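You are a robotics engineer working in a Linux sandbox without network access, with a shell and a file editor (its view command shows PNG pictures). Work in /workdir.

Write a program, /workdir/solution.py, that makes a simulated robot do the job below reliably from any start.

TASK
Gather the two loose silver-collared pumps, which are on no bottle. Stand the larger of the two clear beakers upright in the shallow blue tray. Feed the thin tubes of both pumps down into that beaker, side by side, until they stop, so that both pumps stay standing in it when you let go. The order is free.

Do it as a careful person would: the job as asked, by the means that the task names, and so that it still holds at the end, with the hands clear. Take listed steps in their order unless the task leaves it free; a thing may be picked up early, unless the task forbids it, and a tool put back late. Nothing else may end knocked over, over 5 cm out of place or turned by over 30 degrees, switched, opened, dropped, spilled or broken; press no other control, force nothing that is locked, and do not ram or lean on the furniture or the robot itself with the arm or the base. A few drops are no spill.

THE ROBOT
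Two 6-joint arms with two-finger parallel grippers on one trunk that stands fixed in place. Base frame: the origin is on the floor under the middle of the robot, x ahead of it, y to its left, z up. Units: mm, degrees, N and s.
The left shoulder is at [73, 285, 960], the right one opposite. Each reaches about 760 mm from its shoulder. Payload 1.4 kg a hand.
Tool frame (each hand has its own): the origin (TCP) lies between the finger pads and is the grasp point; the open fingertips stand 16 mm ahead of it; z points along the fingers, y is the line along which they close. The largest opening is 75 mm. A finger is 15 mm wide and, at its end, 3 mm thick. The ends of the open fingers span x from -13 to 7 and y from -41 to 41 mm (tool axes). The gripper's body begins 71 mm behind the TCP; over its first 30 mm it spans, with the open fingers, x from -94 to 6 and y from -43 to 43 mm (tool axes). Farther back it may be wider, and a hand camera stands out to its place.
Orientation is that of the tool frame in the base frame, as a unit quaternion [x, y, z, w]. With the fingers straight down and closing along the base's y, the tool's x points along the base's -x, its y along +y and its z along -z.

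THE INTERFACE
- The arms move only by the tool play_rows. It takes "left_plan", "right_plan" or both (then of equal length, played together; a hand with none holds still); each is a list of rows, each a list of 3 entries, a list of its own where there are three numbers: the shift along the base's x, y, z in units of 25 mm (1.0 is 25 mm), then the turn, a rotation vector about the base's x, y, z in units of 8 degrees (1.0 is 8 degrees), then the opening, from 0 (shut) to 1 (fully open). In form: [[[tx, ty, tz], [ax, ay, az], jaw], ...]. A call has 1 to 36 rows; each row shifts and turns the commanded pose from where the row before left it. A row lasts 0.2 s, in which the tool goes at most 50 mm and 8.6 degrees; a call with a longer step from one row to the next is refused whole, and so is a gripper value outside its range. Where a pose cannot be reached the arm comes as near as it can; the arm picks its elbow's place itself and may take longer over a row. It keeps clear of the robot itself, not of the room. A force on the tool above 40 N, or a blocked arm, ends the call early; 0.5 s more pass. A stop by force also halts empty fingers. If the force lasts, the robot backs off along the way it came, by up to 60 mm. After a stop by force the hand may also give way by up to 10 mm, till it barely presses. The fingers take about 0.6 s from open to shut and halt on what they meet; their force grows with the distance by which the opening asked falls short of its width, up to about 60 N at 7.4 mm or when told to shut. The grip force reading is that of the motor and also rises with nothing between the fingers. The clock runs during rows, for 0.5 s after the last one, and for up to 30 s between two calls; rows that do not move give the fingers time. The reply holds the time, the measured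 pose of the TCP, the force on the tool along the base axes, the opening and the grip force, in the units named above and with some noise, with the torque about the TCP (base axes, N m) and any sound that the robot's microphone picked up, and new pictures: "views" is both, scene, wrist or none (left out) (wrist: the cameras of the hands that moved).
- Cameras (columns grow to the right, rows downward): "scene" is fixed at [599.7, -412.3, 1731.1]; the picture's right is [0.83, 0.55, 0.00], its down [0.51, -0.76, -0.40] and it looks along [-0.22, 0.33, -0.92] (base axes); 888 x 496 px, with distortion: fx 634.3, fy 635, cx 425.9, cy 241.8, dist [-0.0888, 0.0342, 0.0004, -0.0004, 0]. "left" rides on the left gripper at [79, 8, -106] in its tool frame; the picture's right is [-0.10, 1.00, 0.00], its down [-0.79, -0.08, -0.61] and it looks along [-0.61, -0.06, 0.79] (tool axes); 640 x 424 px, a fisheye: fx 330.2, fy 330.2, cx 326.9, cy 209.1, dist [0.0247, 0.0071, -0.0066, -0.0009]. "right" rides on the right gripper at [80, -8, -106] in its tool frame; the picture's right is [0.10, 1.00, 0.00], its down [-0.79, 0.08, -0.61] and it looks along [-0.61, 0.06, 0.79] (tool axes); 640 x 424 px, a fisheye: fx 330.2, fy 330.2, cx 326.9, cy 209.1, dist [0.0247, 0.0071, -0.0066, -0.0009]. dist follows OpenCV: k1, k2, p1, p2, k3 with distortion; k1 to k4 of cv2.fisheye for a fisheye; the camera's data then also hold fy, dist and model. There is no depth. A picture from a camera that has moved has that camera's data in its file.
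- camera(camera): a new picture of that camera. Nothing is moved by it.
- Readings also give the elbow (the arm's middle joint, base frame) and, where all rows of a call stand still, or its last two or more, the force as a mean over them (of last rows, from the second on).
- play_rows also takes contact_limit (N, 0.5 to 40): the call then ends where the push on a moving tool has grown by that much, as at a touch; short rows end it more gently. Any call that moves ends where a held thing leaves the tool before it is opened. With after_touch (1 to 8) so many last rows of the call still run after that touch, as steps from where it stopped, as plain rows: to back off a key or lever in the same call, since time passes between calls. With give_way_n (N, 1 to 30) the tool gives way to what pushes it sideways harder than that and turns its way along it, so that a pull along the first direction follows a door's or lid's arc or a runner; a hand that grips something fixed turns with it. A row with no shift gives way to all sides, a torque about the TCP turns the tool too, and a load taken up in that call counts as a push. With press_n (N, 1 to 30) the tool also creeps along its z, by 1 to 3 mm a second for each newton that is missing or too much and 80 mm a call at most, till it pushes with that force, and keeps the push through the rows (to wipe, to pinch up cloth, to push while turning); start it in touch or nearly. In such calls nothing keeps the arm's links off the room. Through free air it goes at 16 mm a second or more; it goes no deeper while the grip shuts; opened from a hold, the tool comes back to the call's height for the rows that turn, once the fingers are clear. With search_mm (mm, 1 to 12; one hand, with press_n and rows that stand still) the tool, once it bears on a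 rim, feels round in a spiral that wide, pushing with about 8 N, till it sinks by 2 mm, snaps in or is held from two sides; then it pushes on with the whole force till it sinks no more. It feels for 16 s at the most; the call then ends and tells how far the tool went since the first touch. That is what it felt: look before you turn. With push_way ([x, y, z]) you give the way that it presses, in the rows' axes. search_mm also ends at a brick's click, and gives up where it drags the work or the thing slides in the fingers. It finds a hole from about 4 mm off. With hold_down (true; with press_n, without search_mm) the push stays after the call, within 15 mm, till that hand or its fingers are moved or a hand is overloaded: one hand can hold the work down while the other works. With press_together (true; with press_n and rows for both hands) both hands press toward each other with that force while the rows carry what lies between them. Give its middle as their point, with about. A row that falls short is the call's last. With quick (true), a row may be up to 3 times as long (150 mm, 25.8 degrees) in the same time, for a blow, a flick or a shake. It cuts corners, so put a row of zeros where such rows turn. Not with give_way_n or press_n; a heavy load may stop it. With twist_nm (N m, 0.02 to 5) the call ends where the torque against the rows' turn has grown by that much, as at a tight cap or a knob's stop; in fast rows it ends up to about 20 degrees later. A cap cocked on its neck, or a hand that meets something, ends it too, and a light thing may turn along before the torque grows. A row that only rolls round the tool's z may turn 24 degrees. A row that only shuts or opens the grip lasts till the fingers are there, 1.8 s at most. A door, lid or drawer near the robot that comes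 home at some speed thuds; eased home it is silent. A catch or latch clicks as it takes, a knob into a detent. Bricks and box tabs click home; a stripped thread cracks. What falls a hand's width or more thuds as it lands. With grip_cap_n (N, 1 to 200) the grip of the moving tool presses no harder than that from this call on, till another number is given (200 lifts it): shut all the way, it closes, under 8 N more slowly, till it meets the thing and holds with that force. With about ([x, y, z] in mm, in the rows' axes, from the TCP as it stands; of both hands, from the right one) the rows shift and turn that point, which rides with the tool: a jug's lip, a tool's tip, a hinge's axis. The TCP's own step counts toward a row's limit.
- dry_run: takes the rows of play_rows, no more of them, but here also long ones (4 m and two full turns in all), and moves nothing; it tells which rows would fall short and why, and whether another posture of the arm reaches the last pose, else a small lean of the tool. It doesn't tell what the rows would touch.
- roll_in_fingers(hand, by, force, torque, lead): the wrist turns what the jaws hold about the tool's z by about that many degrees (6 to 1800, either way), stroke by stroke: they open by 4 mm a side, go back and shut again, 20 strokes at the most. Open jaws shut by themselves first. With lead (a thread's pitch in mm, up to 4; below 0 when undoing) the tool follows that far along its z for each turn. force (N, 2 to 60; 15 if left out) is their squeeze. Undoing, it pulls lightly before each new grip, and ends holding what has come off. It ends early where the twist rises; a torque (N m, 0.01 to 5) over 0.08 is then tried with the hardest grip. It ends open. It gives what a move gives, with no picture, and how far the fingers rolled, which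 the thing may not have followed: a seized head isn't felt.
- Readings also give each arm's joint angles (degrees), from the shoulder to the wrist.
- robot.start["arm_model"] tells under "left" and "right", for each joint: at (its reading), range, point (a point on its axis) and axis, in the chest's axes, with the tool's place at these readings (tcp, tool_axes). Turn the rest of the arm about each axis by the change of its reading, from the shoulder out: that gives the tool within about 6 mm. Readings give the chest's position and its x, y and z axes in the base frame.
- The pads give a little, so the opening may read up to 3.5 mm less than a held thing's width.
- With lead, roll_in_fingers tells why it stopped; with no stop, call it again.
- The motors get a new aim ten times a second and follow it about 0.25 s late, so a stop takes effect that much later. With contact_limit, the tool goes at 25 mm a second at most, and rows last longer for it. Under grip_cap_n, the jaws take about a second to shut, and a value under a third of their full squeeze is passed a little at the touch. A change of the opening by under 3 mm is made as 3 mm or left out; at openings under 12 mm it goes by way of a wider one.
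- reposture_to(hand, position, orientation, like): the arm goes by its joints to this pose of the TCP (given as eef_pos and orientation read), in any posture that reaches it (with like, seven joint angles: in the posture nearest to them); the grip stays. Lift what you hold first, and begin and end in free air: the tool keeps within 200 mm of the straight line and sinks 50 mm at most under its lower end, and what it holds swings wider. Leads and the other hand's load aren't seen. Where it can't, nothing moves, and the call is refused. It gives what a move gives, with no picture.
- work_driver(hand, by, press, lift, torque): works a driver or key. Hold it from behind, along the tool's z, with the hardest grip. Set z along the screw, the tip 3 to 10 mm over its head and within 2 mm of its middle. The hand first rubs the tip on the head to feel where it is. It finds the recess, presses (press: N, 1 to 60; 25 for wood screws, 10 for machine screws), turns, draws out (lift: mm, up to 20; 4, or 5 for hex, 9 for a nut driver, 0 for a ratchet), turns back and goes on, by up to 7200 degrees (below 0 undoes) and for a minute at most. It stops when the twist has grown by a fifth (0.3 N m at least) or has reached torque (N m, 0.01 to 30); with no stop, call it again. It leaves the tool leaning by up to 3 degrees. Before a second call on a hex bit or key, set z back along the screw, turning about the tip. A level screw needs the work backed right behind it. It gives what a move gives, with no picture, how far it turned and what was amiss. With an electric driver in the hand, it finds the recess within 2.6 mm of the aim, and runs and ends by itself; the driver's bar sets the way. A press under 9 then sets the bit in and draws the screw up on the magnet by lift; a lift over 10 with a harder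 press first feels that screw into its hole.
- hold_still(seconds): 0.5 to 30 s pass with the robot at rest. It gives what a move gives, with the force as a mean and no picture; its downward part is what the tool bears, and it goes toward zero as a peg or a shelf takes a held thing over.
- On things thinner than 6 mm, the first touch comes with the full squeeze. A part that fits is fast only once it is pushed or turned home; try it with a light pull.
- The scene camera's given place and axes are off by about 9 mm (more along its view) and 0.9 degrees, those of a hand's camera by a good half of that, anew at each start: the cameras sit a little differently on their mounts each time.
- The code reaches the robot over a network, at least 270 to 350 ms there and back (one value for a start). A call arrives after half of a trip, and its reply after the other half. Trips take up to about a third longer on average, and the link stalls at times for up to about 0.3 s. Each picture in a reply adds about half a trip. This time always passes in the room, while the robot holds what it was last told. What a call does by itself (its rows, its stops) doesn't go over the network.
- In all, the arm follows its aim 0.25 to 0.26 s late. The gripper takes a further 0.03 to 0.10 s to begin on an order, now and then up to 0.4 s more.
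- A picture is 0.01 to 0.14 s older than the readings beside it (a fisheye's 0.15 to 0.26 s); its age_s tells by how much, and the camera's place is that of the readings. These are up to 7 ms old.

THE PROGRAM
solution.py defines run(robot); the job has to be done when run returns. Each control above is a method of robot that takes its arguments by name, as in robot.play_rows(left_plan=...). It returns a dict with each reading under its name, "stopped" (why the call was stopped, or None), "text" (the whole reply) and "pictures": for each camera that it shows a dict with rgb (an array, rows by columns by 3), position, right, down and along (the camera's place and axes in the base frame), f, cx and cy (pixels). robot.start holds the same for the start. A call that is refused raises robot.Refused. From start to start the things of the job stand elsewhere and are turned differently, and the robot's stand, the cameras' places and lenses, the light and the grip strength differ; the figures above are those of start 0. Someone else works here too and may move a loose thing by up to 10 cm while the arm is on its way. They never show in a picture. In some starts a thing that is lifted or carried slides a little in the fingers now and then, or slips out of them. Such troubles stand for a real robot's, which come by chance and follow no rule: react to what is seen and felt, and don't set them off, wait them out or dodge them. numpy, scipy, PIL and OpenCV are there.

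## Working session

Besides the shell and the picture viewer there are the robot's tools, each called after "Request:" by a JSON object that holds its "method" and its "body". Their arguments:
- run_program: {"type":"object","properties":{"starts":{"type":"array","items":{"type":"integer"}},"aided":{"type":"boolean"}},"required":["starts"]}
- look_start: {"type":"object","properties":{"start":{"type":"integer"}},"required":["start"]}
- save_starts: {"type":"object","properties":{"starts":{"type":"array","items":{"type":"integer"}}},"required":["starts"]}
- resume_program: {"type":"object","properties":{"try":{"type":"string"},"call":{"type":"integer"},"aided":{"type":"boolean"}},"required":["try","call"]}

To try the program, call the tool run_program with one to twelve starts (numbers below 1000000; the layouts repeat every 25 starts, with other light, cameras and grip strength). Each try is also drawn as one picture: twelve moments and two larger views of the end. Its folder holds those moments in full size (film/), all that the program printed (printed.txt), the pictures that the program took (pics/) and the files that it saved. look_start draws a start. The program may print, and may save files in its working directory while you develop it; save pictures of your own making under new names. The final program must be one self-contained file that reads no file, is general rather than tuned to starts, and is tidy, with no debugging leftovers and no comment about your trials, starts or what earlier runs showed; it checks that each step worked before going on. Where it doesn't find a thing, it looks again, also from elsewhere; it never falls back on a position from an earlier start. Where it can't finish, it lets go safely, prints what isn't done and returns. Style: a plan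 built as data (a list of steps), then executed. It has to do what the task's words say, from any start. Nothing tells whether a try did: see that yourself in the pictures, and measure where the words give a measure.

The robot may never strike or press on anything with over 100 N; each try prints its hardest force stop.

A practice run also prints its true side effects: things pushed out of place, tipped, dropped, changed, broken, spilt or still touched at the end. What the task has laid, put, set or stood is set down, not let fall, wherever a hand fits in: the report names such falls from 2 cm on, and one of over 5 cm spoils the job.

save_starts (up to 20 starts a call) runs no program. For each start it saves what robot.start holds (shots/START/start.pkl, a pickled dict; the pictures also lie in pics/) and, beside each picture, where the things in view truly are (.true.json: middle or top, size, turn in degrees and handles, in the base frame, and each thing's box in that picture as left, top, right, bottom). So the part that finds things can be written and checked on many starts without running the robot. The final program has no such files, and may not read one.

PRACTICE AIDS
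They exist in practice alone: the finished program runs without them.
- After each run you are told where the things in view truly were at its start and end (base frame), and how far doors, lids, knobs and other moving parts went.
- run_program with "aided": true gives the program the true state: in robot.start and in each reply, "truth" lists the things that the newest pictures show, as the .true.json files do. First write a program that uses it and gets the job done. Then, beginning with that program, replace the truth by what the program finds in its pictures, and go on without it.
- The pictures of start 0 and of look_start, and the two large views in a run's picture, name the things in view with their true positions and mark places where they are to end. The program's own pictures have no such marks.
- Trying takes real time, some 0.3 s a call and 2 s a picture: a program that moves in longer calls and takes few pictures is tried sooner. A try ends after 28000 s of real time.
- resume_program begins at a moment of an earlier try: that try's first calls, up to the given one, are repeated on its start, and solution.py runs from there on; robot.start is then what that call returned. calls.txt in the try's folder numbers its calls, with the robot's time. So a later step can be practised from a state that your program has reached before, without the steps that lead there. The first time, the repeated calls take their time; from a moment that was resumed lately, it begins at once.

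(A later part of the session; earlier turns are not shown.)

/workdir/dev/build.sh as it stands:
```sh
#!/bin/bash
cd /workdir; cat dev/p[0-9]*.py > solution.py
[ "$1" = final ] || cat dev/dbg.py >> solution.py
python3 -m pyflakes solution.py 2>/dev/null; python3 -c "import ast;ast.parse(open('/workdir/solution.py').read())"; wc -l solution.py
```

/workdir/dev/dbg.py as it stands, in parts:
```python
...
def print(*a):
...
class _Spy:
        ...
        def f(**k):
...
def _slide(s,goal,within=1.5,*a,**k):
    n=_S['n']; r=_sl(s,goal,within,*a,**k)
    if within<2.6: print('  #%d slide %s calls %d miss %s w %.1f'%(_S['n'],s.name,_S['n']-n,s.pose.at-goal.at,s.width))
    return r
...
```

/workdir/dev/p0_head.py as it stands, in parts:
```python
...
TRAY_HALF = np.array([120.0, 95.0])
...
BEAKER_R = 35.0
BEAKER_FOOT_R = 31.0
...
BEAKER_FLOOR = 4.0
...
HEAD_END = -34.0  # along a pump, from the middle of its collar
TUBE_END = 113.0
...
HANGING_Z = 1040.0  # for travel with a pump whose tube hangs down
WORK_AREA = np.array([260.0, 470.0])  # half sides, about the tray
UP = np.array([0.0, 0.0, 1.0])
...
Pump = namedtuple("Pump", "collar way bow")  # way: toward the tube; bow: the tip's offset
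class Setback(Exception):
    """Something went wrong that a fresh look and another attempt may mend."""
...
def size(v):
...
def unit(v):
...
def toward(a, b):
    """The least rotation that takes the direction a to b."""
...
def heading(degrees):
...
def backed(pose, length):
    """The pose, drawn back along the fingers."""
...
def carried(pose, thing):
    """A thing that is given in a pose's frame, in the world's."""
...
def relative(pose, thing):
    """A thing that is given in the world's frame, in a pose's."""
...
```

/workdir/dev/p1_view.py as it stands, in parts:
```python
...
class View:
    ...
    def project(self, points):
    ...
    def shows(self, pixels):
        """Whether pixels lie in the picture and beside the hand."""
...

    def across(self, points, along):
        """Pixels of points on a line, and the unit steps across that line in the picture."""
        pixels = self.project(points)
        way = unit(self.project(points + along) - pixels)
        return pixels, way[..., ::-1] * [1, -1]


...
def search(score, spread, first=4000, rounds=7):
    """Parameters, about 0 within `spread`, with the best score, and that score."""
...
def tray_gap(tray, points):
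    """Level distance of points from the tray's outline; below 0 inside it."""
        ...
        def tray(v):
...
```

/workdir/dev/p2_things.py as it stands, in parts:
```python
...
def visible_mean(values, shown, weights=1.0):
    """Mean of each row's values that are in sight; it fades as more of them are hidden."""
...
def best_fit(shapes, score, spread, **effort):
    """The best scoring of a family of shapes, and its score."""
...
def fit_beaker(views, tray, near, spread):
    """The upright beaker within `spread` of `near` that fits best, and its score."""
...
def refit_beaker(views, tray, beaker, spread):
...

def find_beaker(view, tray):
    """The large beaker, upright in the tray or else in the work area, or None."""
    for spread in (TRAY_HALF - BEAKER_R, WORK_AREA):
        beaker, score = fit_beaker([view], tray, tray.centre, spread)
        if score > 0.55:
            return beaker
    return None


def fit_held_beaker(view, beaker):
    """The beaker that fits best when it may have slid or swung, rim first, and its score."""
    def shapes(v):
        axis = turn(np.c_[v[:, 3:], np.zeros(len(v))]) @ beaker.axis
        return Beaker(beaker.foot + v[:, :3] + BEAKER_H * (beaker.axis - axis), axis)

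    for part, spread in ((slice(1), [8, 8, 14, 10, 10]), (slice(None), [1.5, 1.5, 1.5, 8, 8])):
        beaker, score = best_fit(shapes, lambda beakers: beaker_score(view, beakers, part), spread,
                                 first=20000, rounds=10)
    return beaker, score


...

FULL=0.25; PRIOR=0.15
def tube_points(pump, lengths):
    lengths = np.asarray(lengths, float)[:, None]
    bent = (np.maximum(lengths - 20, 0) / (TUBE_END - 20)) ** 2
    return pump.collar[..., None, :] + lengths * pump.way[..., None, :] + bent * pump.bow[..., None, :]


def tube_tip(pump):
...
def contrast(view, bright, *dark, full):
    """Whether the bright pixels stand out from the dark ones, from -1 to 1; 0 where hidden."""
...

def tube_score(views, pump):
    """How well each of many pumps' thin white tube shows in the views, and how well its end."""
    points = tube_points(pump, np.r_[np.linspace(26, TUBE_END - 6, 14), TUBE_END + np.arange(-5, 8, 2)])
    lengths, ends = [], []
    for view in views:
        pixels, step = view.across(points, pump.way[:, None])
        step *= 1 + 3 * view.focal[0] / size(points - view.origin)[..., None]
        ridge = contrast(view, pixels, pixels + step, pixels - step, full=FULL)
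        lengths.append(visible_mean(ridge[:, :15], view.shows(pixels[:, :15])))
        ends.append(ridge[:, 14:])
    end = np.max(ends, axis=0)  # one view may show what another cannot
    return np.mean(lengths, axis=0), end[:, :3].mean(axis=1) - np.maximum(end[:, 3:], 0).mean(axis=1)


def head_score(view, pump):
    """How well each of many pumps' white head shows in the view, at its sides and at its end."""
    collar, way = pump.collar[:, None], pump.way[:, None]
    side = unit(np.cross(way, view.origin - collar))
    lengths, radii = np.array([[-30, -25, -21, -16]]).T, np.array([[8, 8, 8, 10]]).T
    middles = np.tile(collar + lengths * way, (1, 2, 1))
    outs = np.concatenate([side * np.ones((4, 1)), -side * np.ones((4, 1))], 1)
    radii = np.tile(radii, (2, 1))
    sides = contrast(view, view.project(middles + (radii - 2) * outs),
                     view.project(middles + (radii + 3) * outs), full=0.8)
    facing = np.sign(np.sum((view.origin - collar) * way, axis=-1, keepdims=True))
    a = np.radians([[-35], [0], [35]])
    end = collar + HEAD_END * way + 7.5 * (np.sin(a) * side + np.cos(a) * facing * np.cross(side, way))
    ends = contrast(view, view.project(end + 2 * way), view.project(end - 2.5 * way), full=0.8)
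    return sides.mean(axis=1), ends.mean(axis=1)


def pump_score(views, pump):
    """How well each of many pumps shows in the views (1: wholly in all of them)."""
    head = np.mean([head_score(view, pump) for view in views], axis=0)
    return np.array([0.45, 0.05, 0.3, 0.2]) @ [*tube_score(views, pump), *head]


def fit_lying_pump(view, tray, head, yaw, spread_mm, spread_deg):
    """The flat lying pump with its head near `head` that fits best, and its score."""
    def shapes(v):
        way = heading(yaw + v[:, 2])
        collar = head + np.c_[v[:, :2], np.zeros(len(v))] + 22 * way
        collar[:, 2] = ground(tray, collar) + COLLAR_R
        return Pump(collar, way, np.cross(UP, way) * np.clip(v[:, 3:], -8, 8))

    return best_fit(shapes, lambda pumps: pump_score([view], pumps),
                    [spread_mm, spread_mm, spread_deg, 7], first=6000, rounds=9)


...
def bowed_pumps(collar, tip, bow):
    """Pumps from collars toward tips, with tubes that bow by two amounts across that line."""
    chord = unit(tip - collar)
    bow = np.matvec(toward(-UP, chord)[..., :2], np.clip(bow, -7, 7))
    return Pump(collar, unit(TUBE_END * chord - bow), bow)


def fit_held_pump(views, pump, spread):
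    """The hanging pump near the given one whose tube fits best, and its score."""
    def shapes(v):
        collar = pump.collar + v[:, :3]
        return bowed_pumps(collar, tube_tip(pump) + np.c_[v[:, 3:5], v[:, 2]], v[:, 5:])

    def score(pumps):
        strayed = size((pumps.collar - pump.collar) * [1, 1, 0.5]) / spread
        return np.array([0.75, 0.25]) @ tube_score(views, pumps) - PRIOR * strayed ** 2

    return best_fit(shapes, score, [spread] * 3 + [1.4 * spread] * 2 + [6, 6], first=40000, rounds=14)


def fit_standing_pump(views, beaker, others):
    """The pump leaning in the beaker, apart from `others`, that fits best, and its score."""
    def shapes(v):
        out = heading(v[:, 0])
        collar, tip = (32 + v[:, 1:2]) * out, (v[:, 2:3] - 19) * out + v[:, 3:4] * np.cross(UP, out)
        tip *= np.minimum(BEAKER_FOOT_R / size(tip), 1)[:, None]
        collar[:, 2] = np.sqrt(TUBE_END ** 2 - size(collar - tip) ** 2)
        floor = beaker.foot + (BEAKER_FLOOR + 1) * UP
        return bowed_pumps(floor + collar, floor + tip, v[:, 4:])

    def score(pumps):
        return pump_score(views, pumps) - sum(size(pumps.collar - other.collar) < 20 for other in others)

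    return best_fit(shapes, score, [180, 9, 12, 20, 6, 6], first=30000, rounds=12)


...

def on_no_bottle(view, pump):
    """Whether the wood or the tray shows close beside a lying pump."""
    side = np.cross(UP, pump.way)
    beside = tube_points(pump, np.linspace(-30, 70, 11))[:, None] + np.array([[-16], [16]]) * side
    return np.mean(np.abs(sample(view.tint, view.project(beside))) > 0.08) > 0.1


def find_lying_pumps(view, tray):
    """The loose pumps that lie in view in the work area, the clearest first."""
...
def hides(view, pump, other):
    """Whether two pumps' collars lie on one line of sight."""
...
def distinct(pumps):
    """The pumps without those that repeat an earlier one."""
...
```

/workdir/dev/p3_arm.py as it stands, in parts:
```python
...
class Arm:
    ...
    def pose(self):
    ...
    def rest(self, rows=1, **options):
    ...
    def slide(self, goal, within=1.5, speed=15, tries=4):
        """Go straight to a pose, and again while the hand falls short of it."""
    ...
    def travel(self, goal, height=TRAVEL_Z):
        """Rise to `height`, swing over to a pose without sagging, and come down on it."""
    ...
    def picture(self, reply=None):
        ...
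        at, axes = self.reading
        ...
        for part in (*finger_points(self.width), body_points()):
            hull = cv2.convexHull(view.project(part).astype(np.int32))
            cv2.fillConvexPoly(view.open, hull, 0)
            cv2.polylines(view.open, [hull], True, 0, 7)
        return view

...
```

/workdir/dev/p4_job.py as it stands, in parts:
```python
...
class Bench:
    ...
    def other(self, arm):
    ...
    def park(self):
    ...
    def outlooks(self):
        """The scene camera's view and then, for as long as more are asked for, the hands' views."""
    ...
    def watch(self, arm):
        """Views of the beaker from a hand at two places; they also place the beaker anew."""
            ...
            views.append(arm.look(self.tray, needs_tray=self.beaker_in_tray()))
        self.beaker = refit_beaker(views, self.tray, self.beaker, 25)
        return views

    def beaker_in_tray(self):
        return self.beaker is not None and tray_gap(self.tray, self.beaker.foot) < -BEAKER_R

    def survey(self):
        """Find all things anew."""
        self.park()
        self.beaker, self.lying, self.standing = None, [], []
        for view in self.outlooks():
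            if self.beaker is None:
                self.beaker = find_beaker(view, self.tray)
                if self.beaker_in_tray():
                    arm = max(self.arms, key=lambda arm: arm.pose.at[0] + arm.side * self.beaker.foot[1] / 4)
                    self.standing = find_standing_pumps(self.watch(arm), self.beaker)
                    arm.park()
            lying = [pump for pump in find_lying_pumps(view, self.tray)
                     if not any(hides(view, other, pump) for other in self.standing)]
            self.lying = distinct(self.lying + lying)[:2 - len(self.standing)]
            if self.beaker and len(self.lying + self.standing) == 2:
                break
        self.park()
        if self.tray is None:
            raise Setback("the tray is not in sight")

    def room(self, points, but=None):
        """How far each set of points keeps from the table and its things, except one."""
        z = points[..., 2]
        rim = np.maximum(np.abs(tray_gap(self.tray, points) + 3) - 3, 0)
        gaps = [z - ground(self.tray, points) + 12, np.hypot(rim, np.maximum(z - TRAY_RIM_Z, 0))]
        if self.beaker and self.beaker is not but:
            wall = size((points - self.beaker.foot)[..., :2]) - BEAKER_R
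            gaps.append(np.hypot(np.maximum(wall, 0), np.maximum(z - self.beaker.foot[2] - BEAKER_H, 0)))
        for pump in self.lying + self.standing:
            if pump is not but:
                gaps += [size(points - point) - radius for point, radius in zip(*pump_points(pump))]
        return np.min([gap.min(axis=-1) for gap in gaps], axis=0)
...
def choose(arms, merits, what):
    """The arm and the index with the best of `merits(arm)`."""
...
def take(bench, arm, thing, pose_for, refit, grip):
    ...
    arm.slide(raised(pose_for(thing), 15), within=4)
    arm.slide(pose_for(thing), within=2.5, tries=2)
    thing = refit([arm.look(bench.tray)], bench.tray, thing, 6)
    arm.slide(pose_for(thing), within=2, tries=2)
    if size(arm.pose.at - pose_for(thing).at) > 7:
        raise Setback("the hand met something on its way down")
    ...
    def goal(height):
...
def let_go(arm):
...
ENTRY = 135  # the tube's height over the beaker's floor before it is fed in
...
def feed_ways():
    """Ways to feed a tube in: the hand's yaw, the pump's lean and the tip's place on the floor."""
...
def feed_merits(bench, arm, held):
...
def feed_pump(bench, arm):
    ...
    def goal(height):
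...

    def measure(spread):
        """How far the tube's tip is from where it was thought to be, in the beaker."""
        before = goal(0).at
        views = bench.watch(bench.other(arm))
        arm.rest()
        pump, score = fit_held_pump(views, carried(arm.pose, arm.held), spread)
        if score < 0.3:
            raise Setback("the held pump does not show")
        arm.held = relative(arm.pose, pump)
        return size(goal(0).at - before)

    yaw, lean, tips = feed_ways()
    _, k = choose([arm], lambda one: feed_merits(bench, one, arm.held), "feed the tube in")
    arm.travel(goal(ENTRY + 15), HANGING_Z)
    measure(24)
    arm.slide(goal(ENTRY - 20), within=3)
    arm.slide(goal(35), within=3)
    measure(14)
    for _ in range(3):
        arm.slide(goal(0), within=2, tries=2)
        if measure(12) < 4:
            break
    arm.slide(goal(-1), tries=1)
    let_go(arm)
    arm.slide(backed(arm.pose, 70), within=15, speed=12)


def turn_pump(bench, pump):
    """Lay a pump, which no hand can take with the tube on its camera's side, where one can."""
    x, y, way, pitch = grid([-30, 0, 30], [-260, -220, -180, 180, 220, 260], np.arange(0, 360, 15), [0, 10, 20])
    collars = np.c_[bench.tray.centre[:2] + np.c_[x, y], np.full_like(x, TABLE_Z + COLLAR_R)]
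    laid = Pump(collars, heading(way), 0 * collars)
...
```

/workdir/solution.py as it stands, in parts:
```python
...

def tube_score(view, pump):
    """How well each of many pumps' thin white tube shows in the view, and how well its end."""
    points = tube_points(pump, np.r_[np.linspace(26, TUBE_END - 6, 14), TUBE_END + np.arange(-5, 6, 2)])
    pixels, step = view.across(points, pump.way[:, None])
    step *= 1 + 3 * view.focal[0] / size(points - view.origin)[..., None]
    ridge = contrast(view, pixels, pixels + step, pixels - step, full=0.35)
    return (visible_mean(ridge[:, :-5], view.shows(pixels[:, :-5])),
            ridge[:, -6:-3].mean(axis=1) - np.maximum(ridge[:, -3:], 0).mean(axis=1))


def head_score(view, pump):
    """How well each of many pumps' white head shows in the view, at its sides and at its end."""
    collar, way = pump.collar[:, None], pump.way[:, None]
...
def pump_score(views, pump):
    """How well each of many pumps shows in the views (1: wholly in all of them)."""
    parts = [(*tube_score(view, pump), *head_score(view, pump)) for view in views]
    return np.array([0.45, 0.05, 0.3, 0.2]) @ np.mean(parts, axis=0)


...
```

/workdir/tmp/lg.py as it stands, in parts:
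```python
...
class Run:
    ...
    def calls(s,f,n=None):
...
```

View /workdir/tmp/m.png

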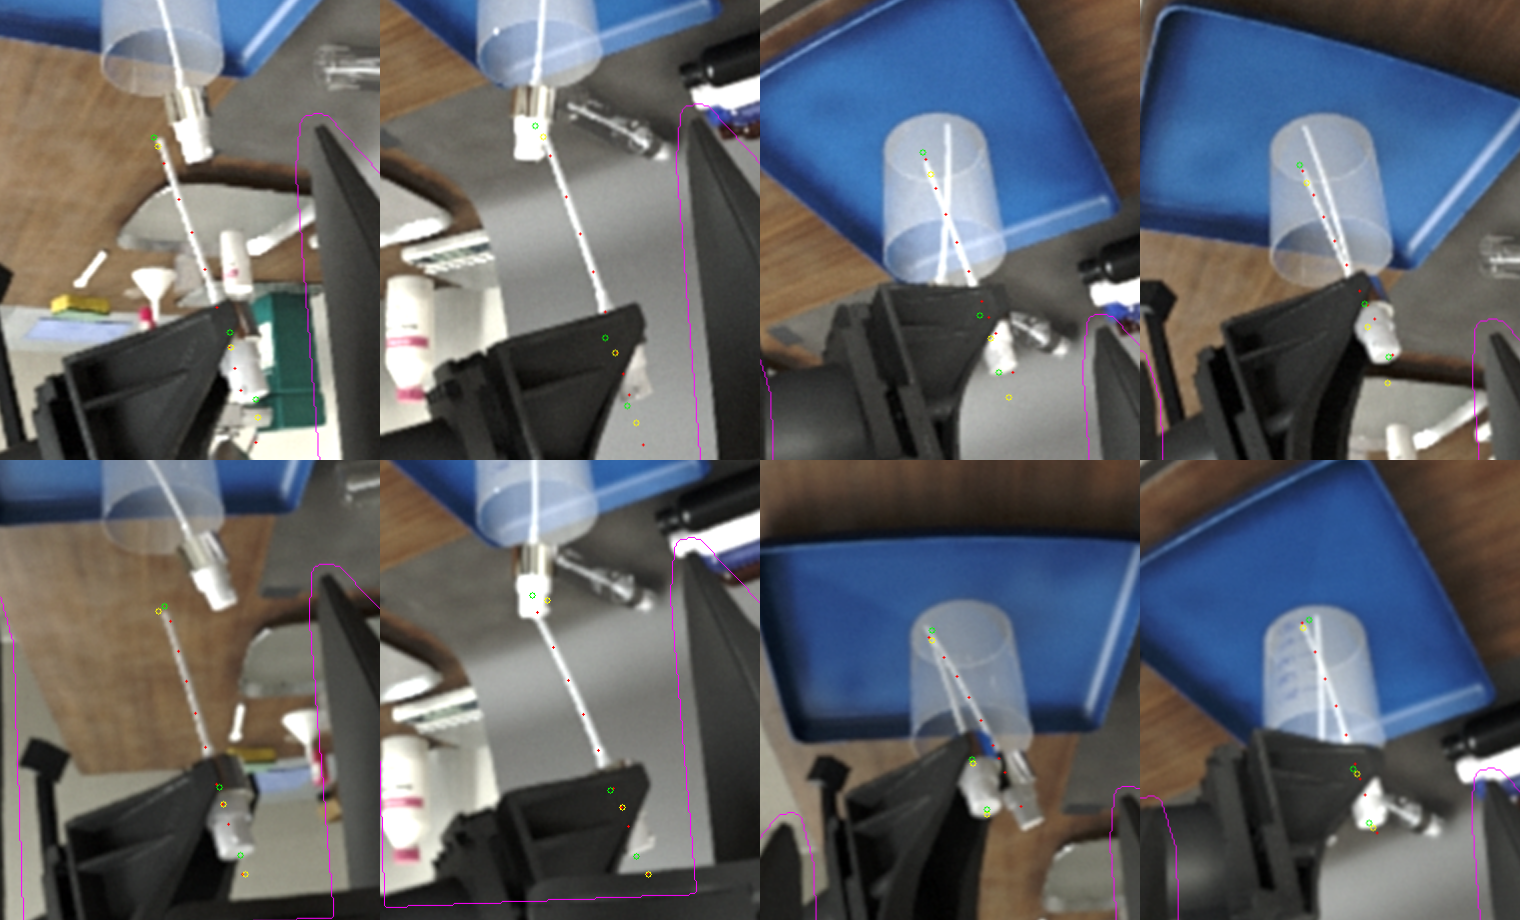

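```bash
cd /workdir; python3 - <<'E'
p='/workdir/dev/p2_things.py'; s=open(p).read()
a=s.index('def tube_score'); b=s.index('def head_score')
s=s[:a]+'''def tube_score(view, pump):
    """How well each of many pumps' thin white tube shows in the view, and how well its end."""
    points = tube_points(pump, np.r_[np.linspace(26, TUBE_END - 6, 14), TUBE_END - 2.5, TUBE_END + 3])
    pixels, step = view.across(points, pump.way[:, None])
    step *= 1 + 3 * view.focal[0] / size(points - view.origin)[..., None]
    ridge = contrast(view, pixels, pixels + step, pixels - step, full=FULL)[:, :-1]
    beyond = [pixels[:, -1] + aside * step[:, -1] for aside in (-0.6, 0, 0.6)]
    end = np.maximum(contrast(view, pixels[:, -2], *beyond, full=FULL*1.5), 0)
    return visible_mean(ridge, view.shows(pixels[:, :-1])), end


'''+s[b:]
s=s.replace('''    head = np.mean([head_score(view, pump) for view in views], axis=0)
    return np.array([0.45, 0.05, 0.3, 0.2]) @ [*tube_score(views, pump), *head]
''','''    parts = [(*tube_score(view, pump), *head_score(view, pump)) for view in views]
    return np.array([0.45, 0.05, 0.3, 0.2]) @ np.mean(parts, axis=0)
''')
a=s.index('def fit_held_pump'); b=s.index('def fit_standing_pump')
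s=s[:a]+'''def fit_held_pump(views, pump, spread):
    """The hanging pump near the given one whose tube fits best, and its score."""
    def shapes(v):
        along = v[:, :1] * unit(tube_tip(best) - best.collar)
        collar, tip = (np.c_[level, np.zeros(len(v))] + along for level in (v[:, 1:3], v[:, 3:5]))
        return bowed_pumps(best.collar + collar, tube_tip(best) + tip, v[:, 5:])

    def score(pumps):
        strayed = size((pumps.collar - pump.collar) * [1, 1, 0.5]) / spread
        tubes = np.mean([tube_score(view, pumps) for view in views], axis=0)
        return np.array([0.7, 0.3]) @ tubes - PRIOR * strayed ** 2

    best = pump
    for aside in (spread, 2):
        best, value = best_fit(shapes, score, [spread, aside, aside, 1.4 * aside, 1.4 * aside, 6, 6],
                               first=30000, rounds=12)
    return best, value


'''+s[b:]
s=s.replace("    bow = np.matvec(toward(-UP, chord)[..., :2], np.clip(bow, -7, 7))","    bow = np.matvec(toward(-UP, chord)[..., :2], bow * np.minimum(7 / size(bow), 1)[:, None])")
open(p,'w').write(s)
E
python3 tmp/t22.py "FULL=0.12" runs/008_start[345] runs/007* | cut -d'|' -f1 > tmp/o1.txt &  python3 tmp/t22.py "FULL=0.2" runs/008_start[345] runs/007* | cut -d'|' -f1 | cut -d' ' -f3- > tmp/o2.txt; wait; paste tmp/o1.txt tmp/o2.txt
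```

```text
start3 54 0.96 col [-0.1 -0.7  0. ] tip [-5.  -6.8  0. ] 	0.95 col [-0.4 -2.7  1.1] tip [-3.9 -6.9  1. ] 
start3 63 0.84 col [3.8 1.8 3.2] tip [-4.4 -6.6  3.1] 	0.69 col [3.4 1.3 3.2] tip [-4.4 -6.6  3.1] 
start3 70 0.87 col [-0.3 -2.2  3.2] tip [-4.8 -6.5  3.2] 	0.70 col [-0.8 -2.1  3.4] tip [-4.8 -6.5  3.2] 
start3 136 0.77 col [-3.3  6.9  5.2] tip [1.4 3.6 4.9] 	0.74 col [-3.6  7.6  5.8] tip [0.9 4.8 5.4] 
start3 147 0.74 col [-1.8  5.5  5.2] tip [1.6 1.  5.3] 	0.57 col [-2.3  5.3  5.2] tip [1.9 0.9 5.1] 
start3 154 0.83 col [0.7 0.8 3.6] tip [ 2.  -0.   3.7] 	0.66 col [0.4 1.2 3.6] tip [ 2.6 -0.3  3.6] 
start4 56 0.96 col [ 0.7 -5.4  1.2] tip [-2.7 -6.9  2.2] 	0.95 col [ 0.3 -5.   1.5] tip [-3.6 -7.6  2.4] 
start4 65 0.92 col [-2.  -1.   4.5] tip [-3.4 -7.   3.2] 	0.77 col [-2.  -1.5  4.4] tip [-3.4 -7.   3.4] 
start4 72 0.87 col [-2.  -1.1  3.3] tip [-3.2 -6.1  2.3] 	0.70 col [-1.6 -1.2  3.2] tip [-3.2 -6.   2.3] 
start4 139 0.77 col [-0.4  3.  -0.1] tip [ 3.3  1.9 -0.3] 	0.70 col [-0.1  4.5  0.7] tip [ 4.6 -0.6  1.4] 
start4 150 0.82 col [0.8 2.8 2.4] tip [ 4.8 -0.3  2.5] 	0.68 col [-0.1  3.1  2.7] tip [ 4.8 -0.3  2.8] 
start4 157 0.78 col [ 0.8 -0.1  4.3] tip [ 4.6 -0.9  4.1] 	0.65 col [0.1 0.3 4.5] tip [ 4.5 -0.7  4.2] 
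start5 53 0.95 col [-3.9  0.8  0.4] tip [-5.2 -5.7 -1.3] 	0.94 col [-2.8 -0.7  1.4] tip [-4.1 -6.2 -0.1] 
start5 62 0.85 col [-3.1 -2.8  0.1] tip [-5.2 -5.7 -0.1] 	0.72 col [-3.  -2.3  0.2] tip [-5.1 -5.7 -0.2] 
start5 69 0.89 col [ 0.7 -0.2  3. ] tip [-4.8 -7.2  2.4] 	0.72 col [ 0.4 -0.8  3. ] tip [-4.8 -7.1  2.6] 
start5 128 0.82 col [-1.2  5.   1.6] tip [-1.1 -2.8  3.9] 	0.77 col [-1.8  4.2  1.4] tip [-1.1 -2.7  3.3] 
start5 137 0.74 col [-2.2  0.3  1.5] tip [-1.6 -4.9  2.4] 	0.61 col [-1.6  0.6  3. ] tip [-1.3 -4.6  4. ] 
start5 144 0.59 col [  5.1  -1.4 -14. ] tip [ -2.   -6.8 -11.6] 	0.46 col [-0.9 -2.1 -7.2] tip [-3.7  7.  -6.9] 
start5 151 0.63 col [ -2.3 -10.7  -5.8] tip [-1.7 12.7 -6.5] 	0.52 col [-2.1 -6.6 -7.6] tip [-0.5 11.6 -8.6] 
start5 158 0.67 col [ 10.1  -1.2 -12.9] tip [-4.3 -5.5 -9. ] 	0.54 col [ 10.4  -1.7 -12.9] tip [-4.3 -5.5 -8.9] 
start1 59 0.97 col [-0.1 -2.6  5. ] tip [-2.7 -7.6  4.2] 	0.97 col [ 0.5 -2.8  4.6] tip [-2.9 -8.2  4. ] 
start1 69 0.90 col [ 1.8 -1.2  4. ] tip [-2.7 -8.   3.5] 	0.78 col [ 1.8 -1.2  4.1] tip [-2.6 -7.8  3.4] 
start1 75 0.90 col [-2.3 -2.5  3.6] tip [-3.9 -6.1  3. ] 	0.73 col [-2.2 -2.6  3.5] tip [-3.9 -6.1  3. ] 
start1 135 0.96 col [-0.5  4.1  2.3] tip [2.4 3.4 2.2] 	0.93 col [-0.2  3.4  2.8] tip [2.2 3.4 2.6] 
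start1 143 0.83 col [-1.8  4.6  2.6] tip [5.4 1.1 2.5] 	0.70 col [-3.7  5.3  4.9] tip [3.9 1.8 4.6] 
start1 153 0.84 col [2.2 1.9 2.3] tip [ 4.1 -0.1  2.6] 	0.68 col [1.  1.9 1.8] tip [ 5.  -0.9  1.9] 
start2 55 0.95 col [ 1.  -1.5  3.3] tip [-5.6 -8.3  3.8] 	0.94 col [ 0.7 -2.3  3.4] tip [-4.3 -7.8  3.7] 
start2 62 0.92 col [-2.1 -4.9  4.8] tip [-3.9 -8.5  4.4] 	0.80 col [-2.5 -4.6  5.1] tip [-3.9 -8.5  4.5] 
start2 72 0.93 col [-2.1 -1.6  3.8] tip [-3.8 -6.   3.1] 	0.79 col [-2.6 -2.7  4.4] tip [-3.6 -6.2  3.9] 
start2 127 0.96 col [-1.1  5.7  2.2] tip [-3.8  9.5  1.3] 	0.93 col [-2.3  6.2  2.3] tip [-3.2  9.7  1.5] 
start2 137 0.86 col [-2.4  1.6  3.5] tip [-2.5  7.1  1.9] 	0.75 col [-2.2  1.4  2.2] tip [-2.1  6.9  0.6] 
start2 143 0.91 col [-3.5  2.8  2.9] tip [-3.3  7.4  1.5] 	0.77 col [-3.6  2.8  2.2] tip [-3.   6.9  0.9] 
```

```bash
cd /workdir; python3 - <<'E'
p='/workdir/dev/p1_view.py'; s=open(p).read()
s=s.replace('''    def across(self, points, along):''','''    def hide(self, points, border):
        """Leave out what lies within a border, in pixels, of some points' hull."""
        hull = cv2.convexHull(self.project(points).round().astype(np.int32))
        cv2.fillConvexPoly(self.open, hull, 0)
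        cv2.polylines(self.open, [hull], True, 0, 2 * border)

    def across(self, points, along):''')
open(p,'w').write(s)
p='/workdir/dev/p3_arm.py'; s=open(p).read()
s=s.replace('''            hull = cv2.convexHull(view.project(part).astype(np.int32))
            cv2.fillConvexPoly(view.open, hull, 0)
            cv2.polylines(view.open, [hull], True, 0, 7)
''','''            view.hide(part, 3)
''')
open(p,'w').write(s)
p='/workdir/dev/p2_things.py'; s=open(p).read()
s=s.replace("FULL=0.25; PRIOR","FULL=0.12; PRIOR")
open(p,'w').write(s)
E
cat > tmp/t22.py <<'E'
exec(open('tmp/lg.py').read())
exec(sys.argv[1])
for d in sys.argv[2:]:
  R=Run(d); prev=None; ST=[(e['n'],r[0]) for e,a,r in R.calls('fit_standing_pump') if r[1]>0.45]
  for e,a,r in R.calls('fit_held_pump'):
    t=min(e['tp'],key=lambda t:size(t[1]-r[0].collar)); T=Pump(*t[1:])
    pr=a[1]; V=[v for v in a[0] if v.fisheye]
    st=[p for n,p in ST if n<e['n']][-1:]
    if not st: continue
    if a[2]<20:  # as if the last measurement had been good
        sh=T.collar+np.random.default_rng(e['n']).normal(size=3)*3-pr.collar; pr=Pump(pr.collar+sh,pr.way,pr.bow)
    for o in st:
        o2,s2=fit_held_pump(V,o,6)
        for v in V: v.hide(tube_points(o2,np.linspace(20,TUBE_END+2,8)),BORDER)
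    p,s=fit_held_pump(V,pr,max(a[2],12)); print(d[-6:],e['n'],'%.2f'%s,'col',p.collar-T.collar,'tip',tube_tip(p)-tube_tip(T),'st %.2f %.0f %.0f'%(s2,size(o2.collar-o.collar),size(tube_tip(o2)-tube_tip(o))))
E
python3 tmp/t22.py "BORDER=1" runs/008_start[345] runs/007*  > tmp/o1.txt &  python3 tmp/t22.py "BORDER=2" runs/008_start[345] runs/007* | cut -d' ' -f3- > tmp/o2.txt; wait; paste tmp/o1.txt tmp/o2.txt
```

```text
start3 136 0.77 col [-3.3  6.9  5.2] tip [1.4 3.6 4.9] st 0.91 3 5	0.77 col [-3.3  6.9  5.2] tip [1.4 3.6 4.9] st 0.91 3 5
start3 147 0.73 col [-2.8  4.8  5.5] tip [1.6 0.8 5.2] st 0.83 3 7	0.71 col [-3.   4.7  5.7] tip [1.5 0.9 5.5] st 0.83 3 7
start3 154 0.82 col [0.8 1.4 3. ] tip [ 2.4 -0.2  3.2] st 0.80 3 6	0.82 col [1.  1.5 2.9] tip [ 2.6 -0.3  3.1] st 0.80 3 6
start4 139 0.77 col [-0.4  3.  -0.1] tip [ 3.3  1.9 -0.3] st 0.96 0 5	0.77 col [-0.4  3.  -0.1] tip [ 3.3  1.9 -0.3] st 0.96 0 5
start4 150 0.80 col [0.2 3.7 2.3] tip [ 4.8 -0.3  2.6] st 0.93 1 4	0.81 col [0.2 5.  1.9] tip [ 4.8 -0.2  2.6] st 0.93 1 4
start4 157 0.76 col [0.1 0.2 4.6] tip [ 4.7 -0.8  4.3] st 0.93 0 5	0.76 col [-0.3  0.2  4.9] tip [ 4.5 -0.7  4.6] st 0.93 0 5
start5 128 0.82 col [-1.2  5.   1.6] tip [-1.1 -2.8  3.9] st 0.89 1 3	0.82 col [-1.2  5.   1.6] tip [-1.1 -2.8  3.9] st 0.89 1 3
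start5 137 0.73 col [-1.6 -0.   1.6] tip [-1.6 -4.9  2.5] st 0.87 1 2	0.73 col [-1.9 -0.   2.9] tip [-1.6 -3.6  3.5] st 0.87 1 2
start5 144 0.47 col [-0.3  0.4  2.2] tip [ 1.1 -5.3  2.9] st 0.71 2 3	0.49 col [-2.3  1.1  4.6] tip [-0.3 -4.1  5.1] st 0.71 2 3
start5 151 0.60 col [-1.8  1.7  5.2] tip [-0.1 -4.1  6.3] st 0.79 2 2	0.60 col [-2.6  1.8  4.1] tip [-0.2 -4.7  5.2] st 0.79 2 2
start5 158 0.49 col [2.7 0.9 0.9] tip [ 0.7 -5.   2.2] st 0.74 5 4	0.52 col [4.  1.4 3.1] tip [-1.9 -3.6  4.9] st 0.74 5 4
start1 135 0.96 col [-0.5  4.1  2.3] tip [2.4 3.4 2.2] st 0.95 2 4	0.96 col [-0.5  4.1  2.3] tip [2.4 3.4 2.2] st 0.95 2 4
start1 143 0.83 col [-3.2  5.4  4.6] tip [3.7 1.9 4.5] st 0.92 3 5	0.82 col [-2.6  5.6  4.4] tip [3.7 2.  4.4] st 0.92 3 5
start1 153 0.83 col [1.7 3.  2.1] tip [ 4.2 -0.1  2.5] st 0.55 9 8	0.84 col [1.6 2.9 2. ] tip [ 4.6 -0.2  2.3] st 0.55 9 8
start2 127 0.96 col [-1.1  5.7  2.2] tip [-3.8  9.5  1.3] st 0.97 2 6	0.96 col [-1.1  5.7  2.2] tip [-3.8  9.5  1.3] st 0.97 2 6
start2 137 0.77 col [-2.  -0.8  0.4] tip [-1.6  4.3 -1. ] st 0.98 1 3	0.75 col [-2.2 -0.7  0.2] tip [-2.2  4.4 -1.2] st 0.98 1 3
start2 143 0.91 col [-3.7  3.2  1.3] tip [-2.6  6.4  0.3] st 0.98 1 4	0.90 col [-3.6  3.3  1.9] tip [-3.   6.8  0.8] st 0.98 1 4
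```

```bash
cd /workdir; python3 - <<'E'
p='/workdir/dev/p2_things.py'; s=open(p).read()
s=s.replace("FULL=0.12; PRIOR=0.15\n","")
s=s.replace("PRIOR * strayed","0.15 * strayed")
s=s.replace("def tube_score(view, pump):","def tube_score(view, pump, full):")
s=s.replace("full=FULL)","full=full)").replace("full=FULL*1.5","full=1.5 * full")
s=s.replace("tube_score(view, pumps) for view in views], axis=0)\n        return np.array([0.7","tube_score(view, pumps, FAINT) for view in views], axis=0)\n        return np.array([0.7")
s=s.replace("def pump_score(views, pump):","def pump_score(views, pump, full):").replace("(*tube_score(view, pump), ","(*tube_score(view, pump, full), ")
s=s.replace("lambda pumps: pump_score([view], pumps),","lambda pumps: pump_score([view], pumps, STARK),")
s=s.replace("def tube_points(","STARK, FAINT = 0.35, 0.12  # a tube's contrast on the table and through the beaker's wall\n\n\ndef tube_points(")
a=s.index('def fit_standing_pump'); b=s.index('def on_no_bottle')
s=s[:a]+'''def fit_standing_pump(views, beaker):
    """The pump leaning in the beaker that fits best, and its score."""
    def shapes(v):
        out = heading(v[:, 0])
        collar, tip = (32 + v[:, 1:2]) * out, (v[:, 2:3] - 19) * out + v[:, 3:4] * np.cross(UP, out)
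        tip *= np.minimum(BEAKER_FOOT_R / size(tip), 1)[:, None]
        collar[:, 2] = np.sqrt(TUBE_END ** 2 - size(collar - tip) ** 2)
        floor = beaker.foot + (BEAKER_FLOOR + 1) * UP
        return bowed_pumps(floor + collar, floor + tip, v[:, 4:])

    return best_fit(shapes, lambda pumps: pump_score(views, pumps, FAINT), [180, 9, 12, 20, 6, 6],
                    first=40000, rounds=12)


def hide_pump(views, pump):
    """Leave a pump out of the views, so that it is not taken for the other one."""
    ball = np.vstack([np.eye(3), -np.eye(3)])
    for view in views:
        view.hide(tube_points(pump, np.linspace(20, TUBE_END + 2, 8)), 2)
        view.hide(np.vstack([point + 8 * ball for point in tube_points(pump, [HEAD_END + 6, -16])]), 1)


def find_standing_pumps(views, beaker):
    pumps = []
    while len(pumps) < 2:
        pump, score = fit_standing_pump(views, beaker)
        if score < 0.45:
            break
        pumps.append(pump)
        hide_pump(views, pump)
    return pumps


'''+s[b:]
open(p,'w').write(s)
E
cat > tmp/t24.py <<'E'
exec(open('tmp/lg.py').read())
exec(sys.argv[1])
for d in sys.argv[2:]:
  R=Run(d); seen=set()
  for e,a,r in R.calls('fit_standing_pump'):
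    if e['n'] in seen: continue
    seen.add(e['n']); V,B=a[:2]; o=''
    for k in range(3):
        p,s=fit_standing_pump(V,B); hide_pump(V,p)
        o+=' %.2f(%.0f)'%(s,min([size(t[1]-p.collar) for t in e['tp']]+[99]))
        if s<.4: break
    print(d[-10:],e['n'],o,end=' |')
  print()
E
python3 tmp/t24.py "pass" runs/008_start[345] > tmp/o1.txt &  python3 tmp/t24.py "FAINT=.2" runs/008_start[345]; wait; cat tmp/o1.txt
```

```text
008_start3 34  0.21(99) |008_start3 82  0.75(2) 0.21(3) |008_start3 114  0.74(3) 0.23(10) |008_start3 166  0.74(2) 0.74(5) 0.26(2) |
008_start4 34  0.19(99) |008_start4 84  0.82(5) 0.20(73) |008_start4 115  0.83(4) 0.24(73) |008_start4 196  0.79(5) 0.58(4) 0.29(6) |
008_start5 34  0.18(99) |008_start5 81  0.80(2) 0.24(4) |008_start5 109  0.79(2) 0.23(1) |008_start5 170  0.76(2) 0.65(5) 0.29(9) |
008_start3 34  0.21(99) |008_start3 82  0.84(2) 0.24(4) |008_start3 114  0.82(3) 0.23(4) |008_start3 166  0.82(2) 0.81(7) 0.27(3) |
008_start4 34  0.20(99) |008_start4 84  0.88(4) 0.22(73) |008_start4 115  0.89(3) 0.26(73) |008_start4 196  0.84(5) 0.60(5) 0.26(9) |
008_start5 34  0.18(99) |008_start5 81  0.87(2) 0.28(3) |008_start5 109  0.86(2) 0.28(4) |008_start5 170  0.83(2) 0.66(5) 0.32(8) |
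```

```bash
cd /workdir; python3 - <<'E'
p='/workdir/dev/p2_things.py'; s=open(p).read()
a=s.index('def find_beaker'); b=s.index('def fit_held_beaker')
s=s[:a]+'''def find_beaker(view, tray):
    """The likeliest upright beaker, and its score; the plain tray is not apt to feign one."""
    inside, score = fit_beaker([view], tray, tray.centre, TRAY_HALF - BEAKER_R)
    return max((inside, 1.5 * score), fit_beaker([view], tray, tray.centre, WORK_AREA), key=lambda fit: fit[1])


'''+s[b:]
open(p,'w').write(s)
p='/workdir/dev/p4_job.py'; s=open(p).read()
a=s.index('    def survey(self)'); b=s.index('    def room(self')
s=s[:a]+'''    def survey(self):
        """Find all things anew; a beaker that stood in the tray is sought there first."""
        self.park()
        self.beaker, certainty = (self.beaker, 1) if self.beaker_in_tray() else (None, 0.5)
        self.lying, self.standing = [], []
        sightings, looked_in = [], False
        for view in self.outlooks():
            if certainty < 0.68:
                self.beaker, certainty = max((self.beaker, certainty), find_beaker(view, self.tray),
                                             key=lambda fit: fit[1])
            sightings += [(view, pump) for pump in find_lying_pumps(view, self.tray)]
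            if certainty >= 0.68 and not looked_in and (self.beaker_in_tray() or len(sightings) < 2):
                self.look_into_beaker()
                looked_in = True
            lying = [pump for seen_in, pump in sightings
                     if not any(hides(seen_in, other, pump) for other in self.standing)]
            self.lying = distinct(lying)[:2 - len(self.standing)]
            if certainty >= 0.68 and len(self.lying + self.standing) == 2:
                break
        self.park()
        if self.tray is None:
            raise Setback("the tray is not in sight")

    def look_into_beaker(self):
        self.park()
        arm = max(self.arms, key=lambda arm: arm.side * self.beaker.foot[1])
        views = self.watch(arm)
        self.standing = find_standing_pumps(views, self.beaker)
        arm.park()

'''+s[b:]
s=s.replace('''        self.beaker = refit_beaker(views, self.tray, self.beaker, 25)
''','''        expected, self.beaker = self.beaker, None
        self.beaker = refit_beaker(views, self.tray, expected, 25)
''')
s=s.replace("return self.beaker is not None and tray_gap(","return bool(self.tray and self.beaker) and tray_gap(")
a=s.index('    def measure(spread)'); b=s.index('def turn_pump')
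s=s[:a]+'''    def measure(spread):
        views = bench.watch(bench.other(arm))
        for pump in bench.standing:
            hide_pump(views, fit_held_pump(views, pump, 6)[0])
        arm.rest()
        pump, score = fit_held_pump(views, carried(arm.pose, arm.held), spread)
        if score < 0.3:
            raise Setback("the held pump does not show")
        arm.held = relative(arm.pose, pump)

    yaw, lean, tips = feed_ways()
    _, k = choose([arm], lambda one: feed_merits(bench, one, arm.held), "feed the tube in")
    arm.travel(goal(ENTRY + 15), HANGING_Z)
    measure(24)
    arm.slide(goal(ENTRY - 20), within=3)
    arm.slide(goal(35), within=3)
    measure(16)
    for _ in range(3):
        arm.slide(goal(12), within=5, tries=1)
        arm.slide(goal(0), within=4, speed=6, tries=2)
        measure(12)
        short = arm.pose.at[2] - goal(0).at[2]
        if short < 6:
            break
    if short > 15:
        raise Setback("the tube does not go down to the beaker's floor")
    let_go(arm)
    arm.slide(backed(arm.pose, 70), within=15, speed=12)


'''+s[b:]
open(p,'w').write(s)
E
dev/build.sh; cat tmp/t13.py; python3 tmp/t13.py runs/008_start4 91-96;  python3 tmp/t13.py runs/008_start4 41-46
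```

```text
1284 solution.py
exec(open('tmp/lg.py').read())
P,L,M,S=pickle.load(open(sys.argv[1]+'/log.pkl','rb'))
rng=[tuple(map(int,a.split('-'))) for a in sys.argv[2:]]
f=lambda v,n=2:' '.join('%5.*f'%(n,x) for x in v)
for m in M:
    if not any(a<=m['n']<=b for a,b in rng): continue
    K=Linkage(S,m['h']); p=K.chain(m['q0']+m['lag'])[0]; at,ax=p
    for sh,sp in m['rows']: at=at+sh; ax=turn(sp)@ax
    qc=K.solve(Pose(at,ax),m['q1'])[0]
    print(m['n'],m['h'][0],'cmd',f((qc-m['q0']-m['lag'])[:4]),'| got',f((m['q1']-m['q0'])[:4]),'| dp',f(m['p1'][0]-m['p0'][0],1),'| F',f(m['F'],1),'w',m['w'])
91 r cmd -0.25  1.23  2.38 -3.59 | got -0.08  1.14  2.09 -3.70 | dp   1.1  -0.1 -17.5 | F  -0.5   0.5   1.8 w 48.0
92 r cmd -0.18  1.33  1.28 -2.61 | got -0.34  1.63  1.00 -2.51 | dp   0.5  -0.2 -15.8 | F  -0.4   0.3   2.1 w 48.0
93 r cmd  0.58 -0.78 -0.02 -0.69 | got  0.33  0.00  0.34 -0.87 | dp   1.2   1.0  -2.0 | F   1.2  -0.1  -0.3 w 48.0
94 r cmd  0.00  0.01 -0.01  0.01 | got -0.04 -0.03  0.06 -0.07 | dp   0.0   0.0   0.0 | F   0.9   0.1  -0.5 w 48.0
95 r cmd  0.36 -0.08  0.20  1.23 | got  0.26 -0.16  0.39  0.90 | dp  -5.9  -0.3   0.6 | F   1.7  -0.3   0.2 w 48.0
96 r cmd -0.07  0.08 -1.13 -0.35 | got  0.27  0.09 -0.81 -0.37 | dp   5.1   3.7   1.6 | F   1.9   0.2  -0.1 w 48.0
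41 l cmd -0.24  1.29  2.15 -3.37 | got -0.10  1.40  1.87 -3.09 | dp  -0.6  -0.6 -18.6 | F   0.0  -0.1   1.9 w 48.0
42 l cmd -0.14  1.17  1.40 -2.57 | got -0.02  1.22  1.17 -2.39 | dp   0.3   0.2 -14.4 | F  -0.4  -0.9   1.0 w 48.0
43 l cmd -0.12 -0.76 -0.07  0.04 | got -0.24  0.12  0.05 -0.32 | dp   1.2   0.8  -1.3 | F   2.3  -0.6  -0.6 w 48.0
44 l cmd  0.00  0.00 -0.01  0.01 | got -0.01 -0.03  0.06 -0.03 | dp  -0.1   0.1   0.0 | F   2.8  -0.7   0.6 w 48.0
45 l cmd -0.04 -0.48 -0.35 -0.72 | got -0.07 -0.09  0.28 -1.07 | dp   3.7   0.4  -1.4 | F   4.0  -1.2  -0.5 w 48.0
46 l cmd  0.04 -0.43  0.99  1.23 | got  0.01 -0.46  1.12  1.01 | dp  -8.9   2.6   0.4 | F   2.4  -0.9  -1.6 w 48.0
```

```bash
cd /workdir; python3 - <<'E'
p='/workdir/dev/p4_job.py'; s=open(p).read()
s=s.replace("arm.slide(pose_for(thing), within=2.5, tries=2)","arm.slide(pose_for(thing), within=3, tries=2)")
s=s.replace("arm.slide(pose_for(thing), within=2, tries=2)","arm.slide(pose_for(thing), within=4, tries=2)")
s=s.replace("pose_for(thing).at) > 7:","pose_for(thing).at) > 8:")
open(p,'w').write(s)
p='/workdir/dev/dbg.py'; s=open(p).read()
s=s.replace("if within<2.6: print(","if k.get('tries')==2: print(")
open(p,'w').write(s)
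E
dev/build.sh
cat > tmp/sm.sh <<'E'
#!/bin/bash
# short summary of a run's debug log: low scores, big errors, setbacks
for d in "$@"; do echo "== $d"; python3 - "$d" <<'P'
import re,sys
for l in open(sys.argv[1]+'/dbg.txt'):
    l=l.rstrip(); m=re.match(r'  #(\d+) t\d+ (\w+) (\d\.\d\d)? ?',l); e=re.search(r'err \[([^\]]*)\]',l)
    err=sum(float(x)**2 for x in e.group(1).split())**.5 if e else 0
    if m and m.group(3):
        s=float(m.group(3)); f=m.group(2)
        if f=='fit_standing_pump': show=.33<s<.55
        elif f=='fit_beaker': show=(s>.5 and 5<err) or (s<.55 and err<8)
        else: show=s<.55 or 8<err<60
        if show: print(l[:140])
    elif 'slide' in l:
        v=re.search(r'miss \[([^\]]*)\]',l)
        if sum(float(x)**2 for x in v.group(1).split())**.5>5: print(l)
    elif 'find_lying' in l or ('register' in l and 'None' not in l): pass
    elif l.startswith('CHOOSE'): print('   ',re.sub(r"[{}':]|CHOOSE| \d\.\ds",'',l))
    else: print(l[:200])
P
done
E
chmod +x tmp/sm.sh
```

```text
1284 solution.py
```

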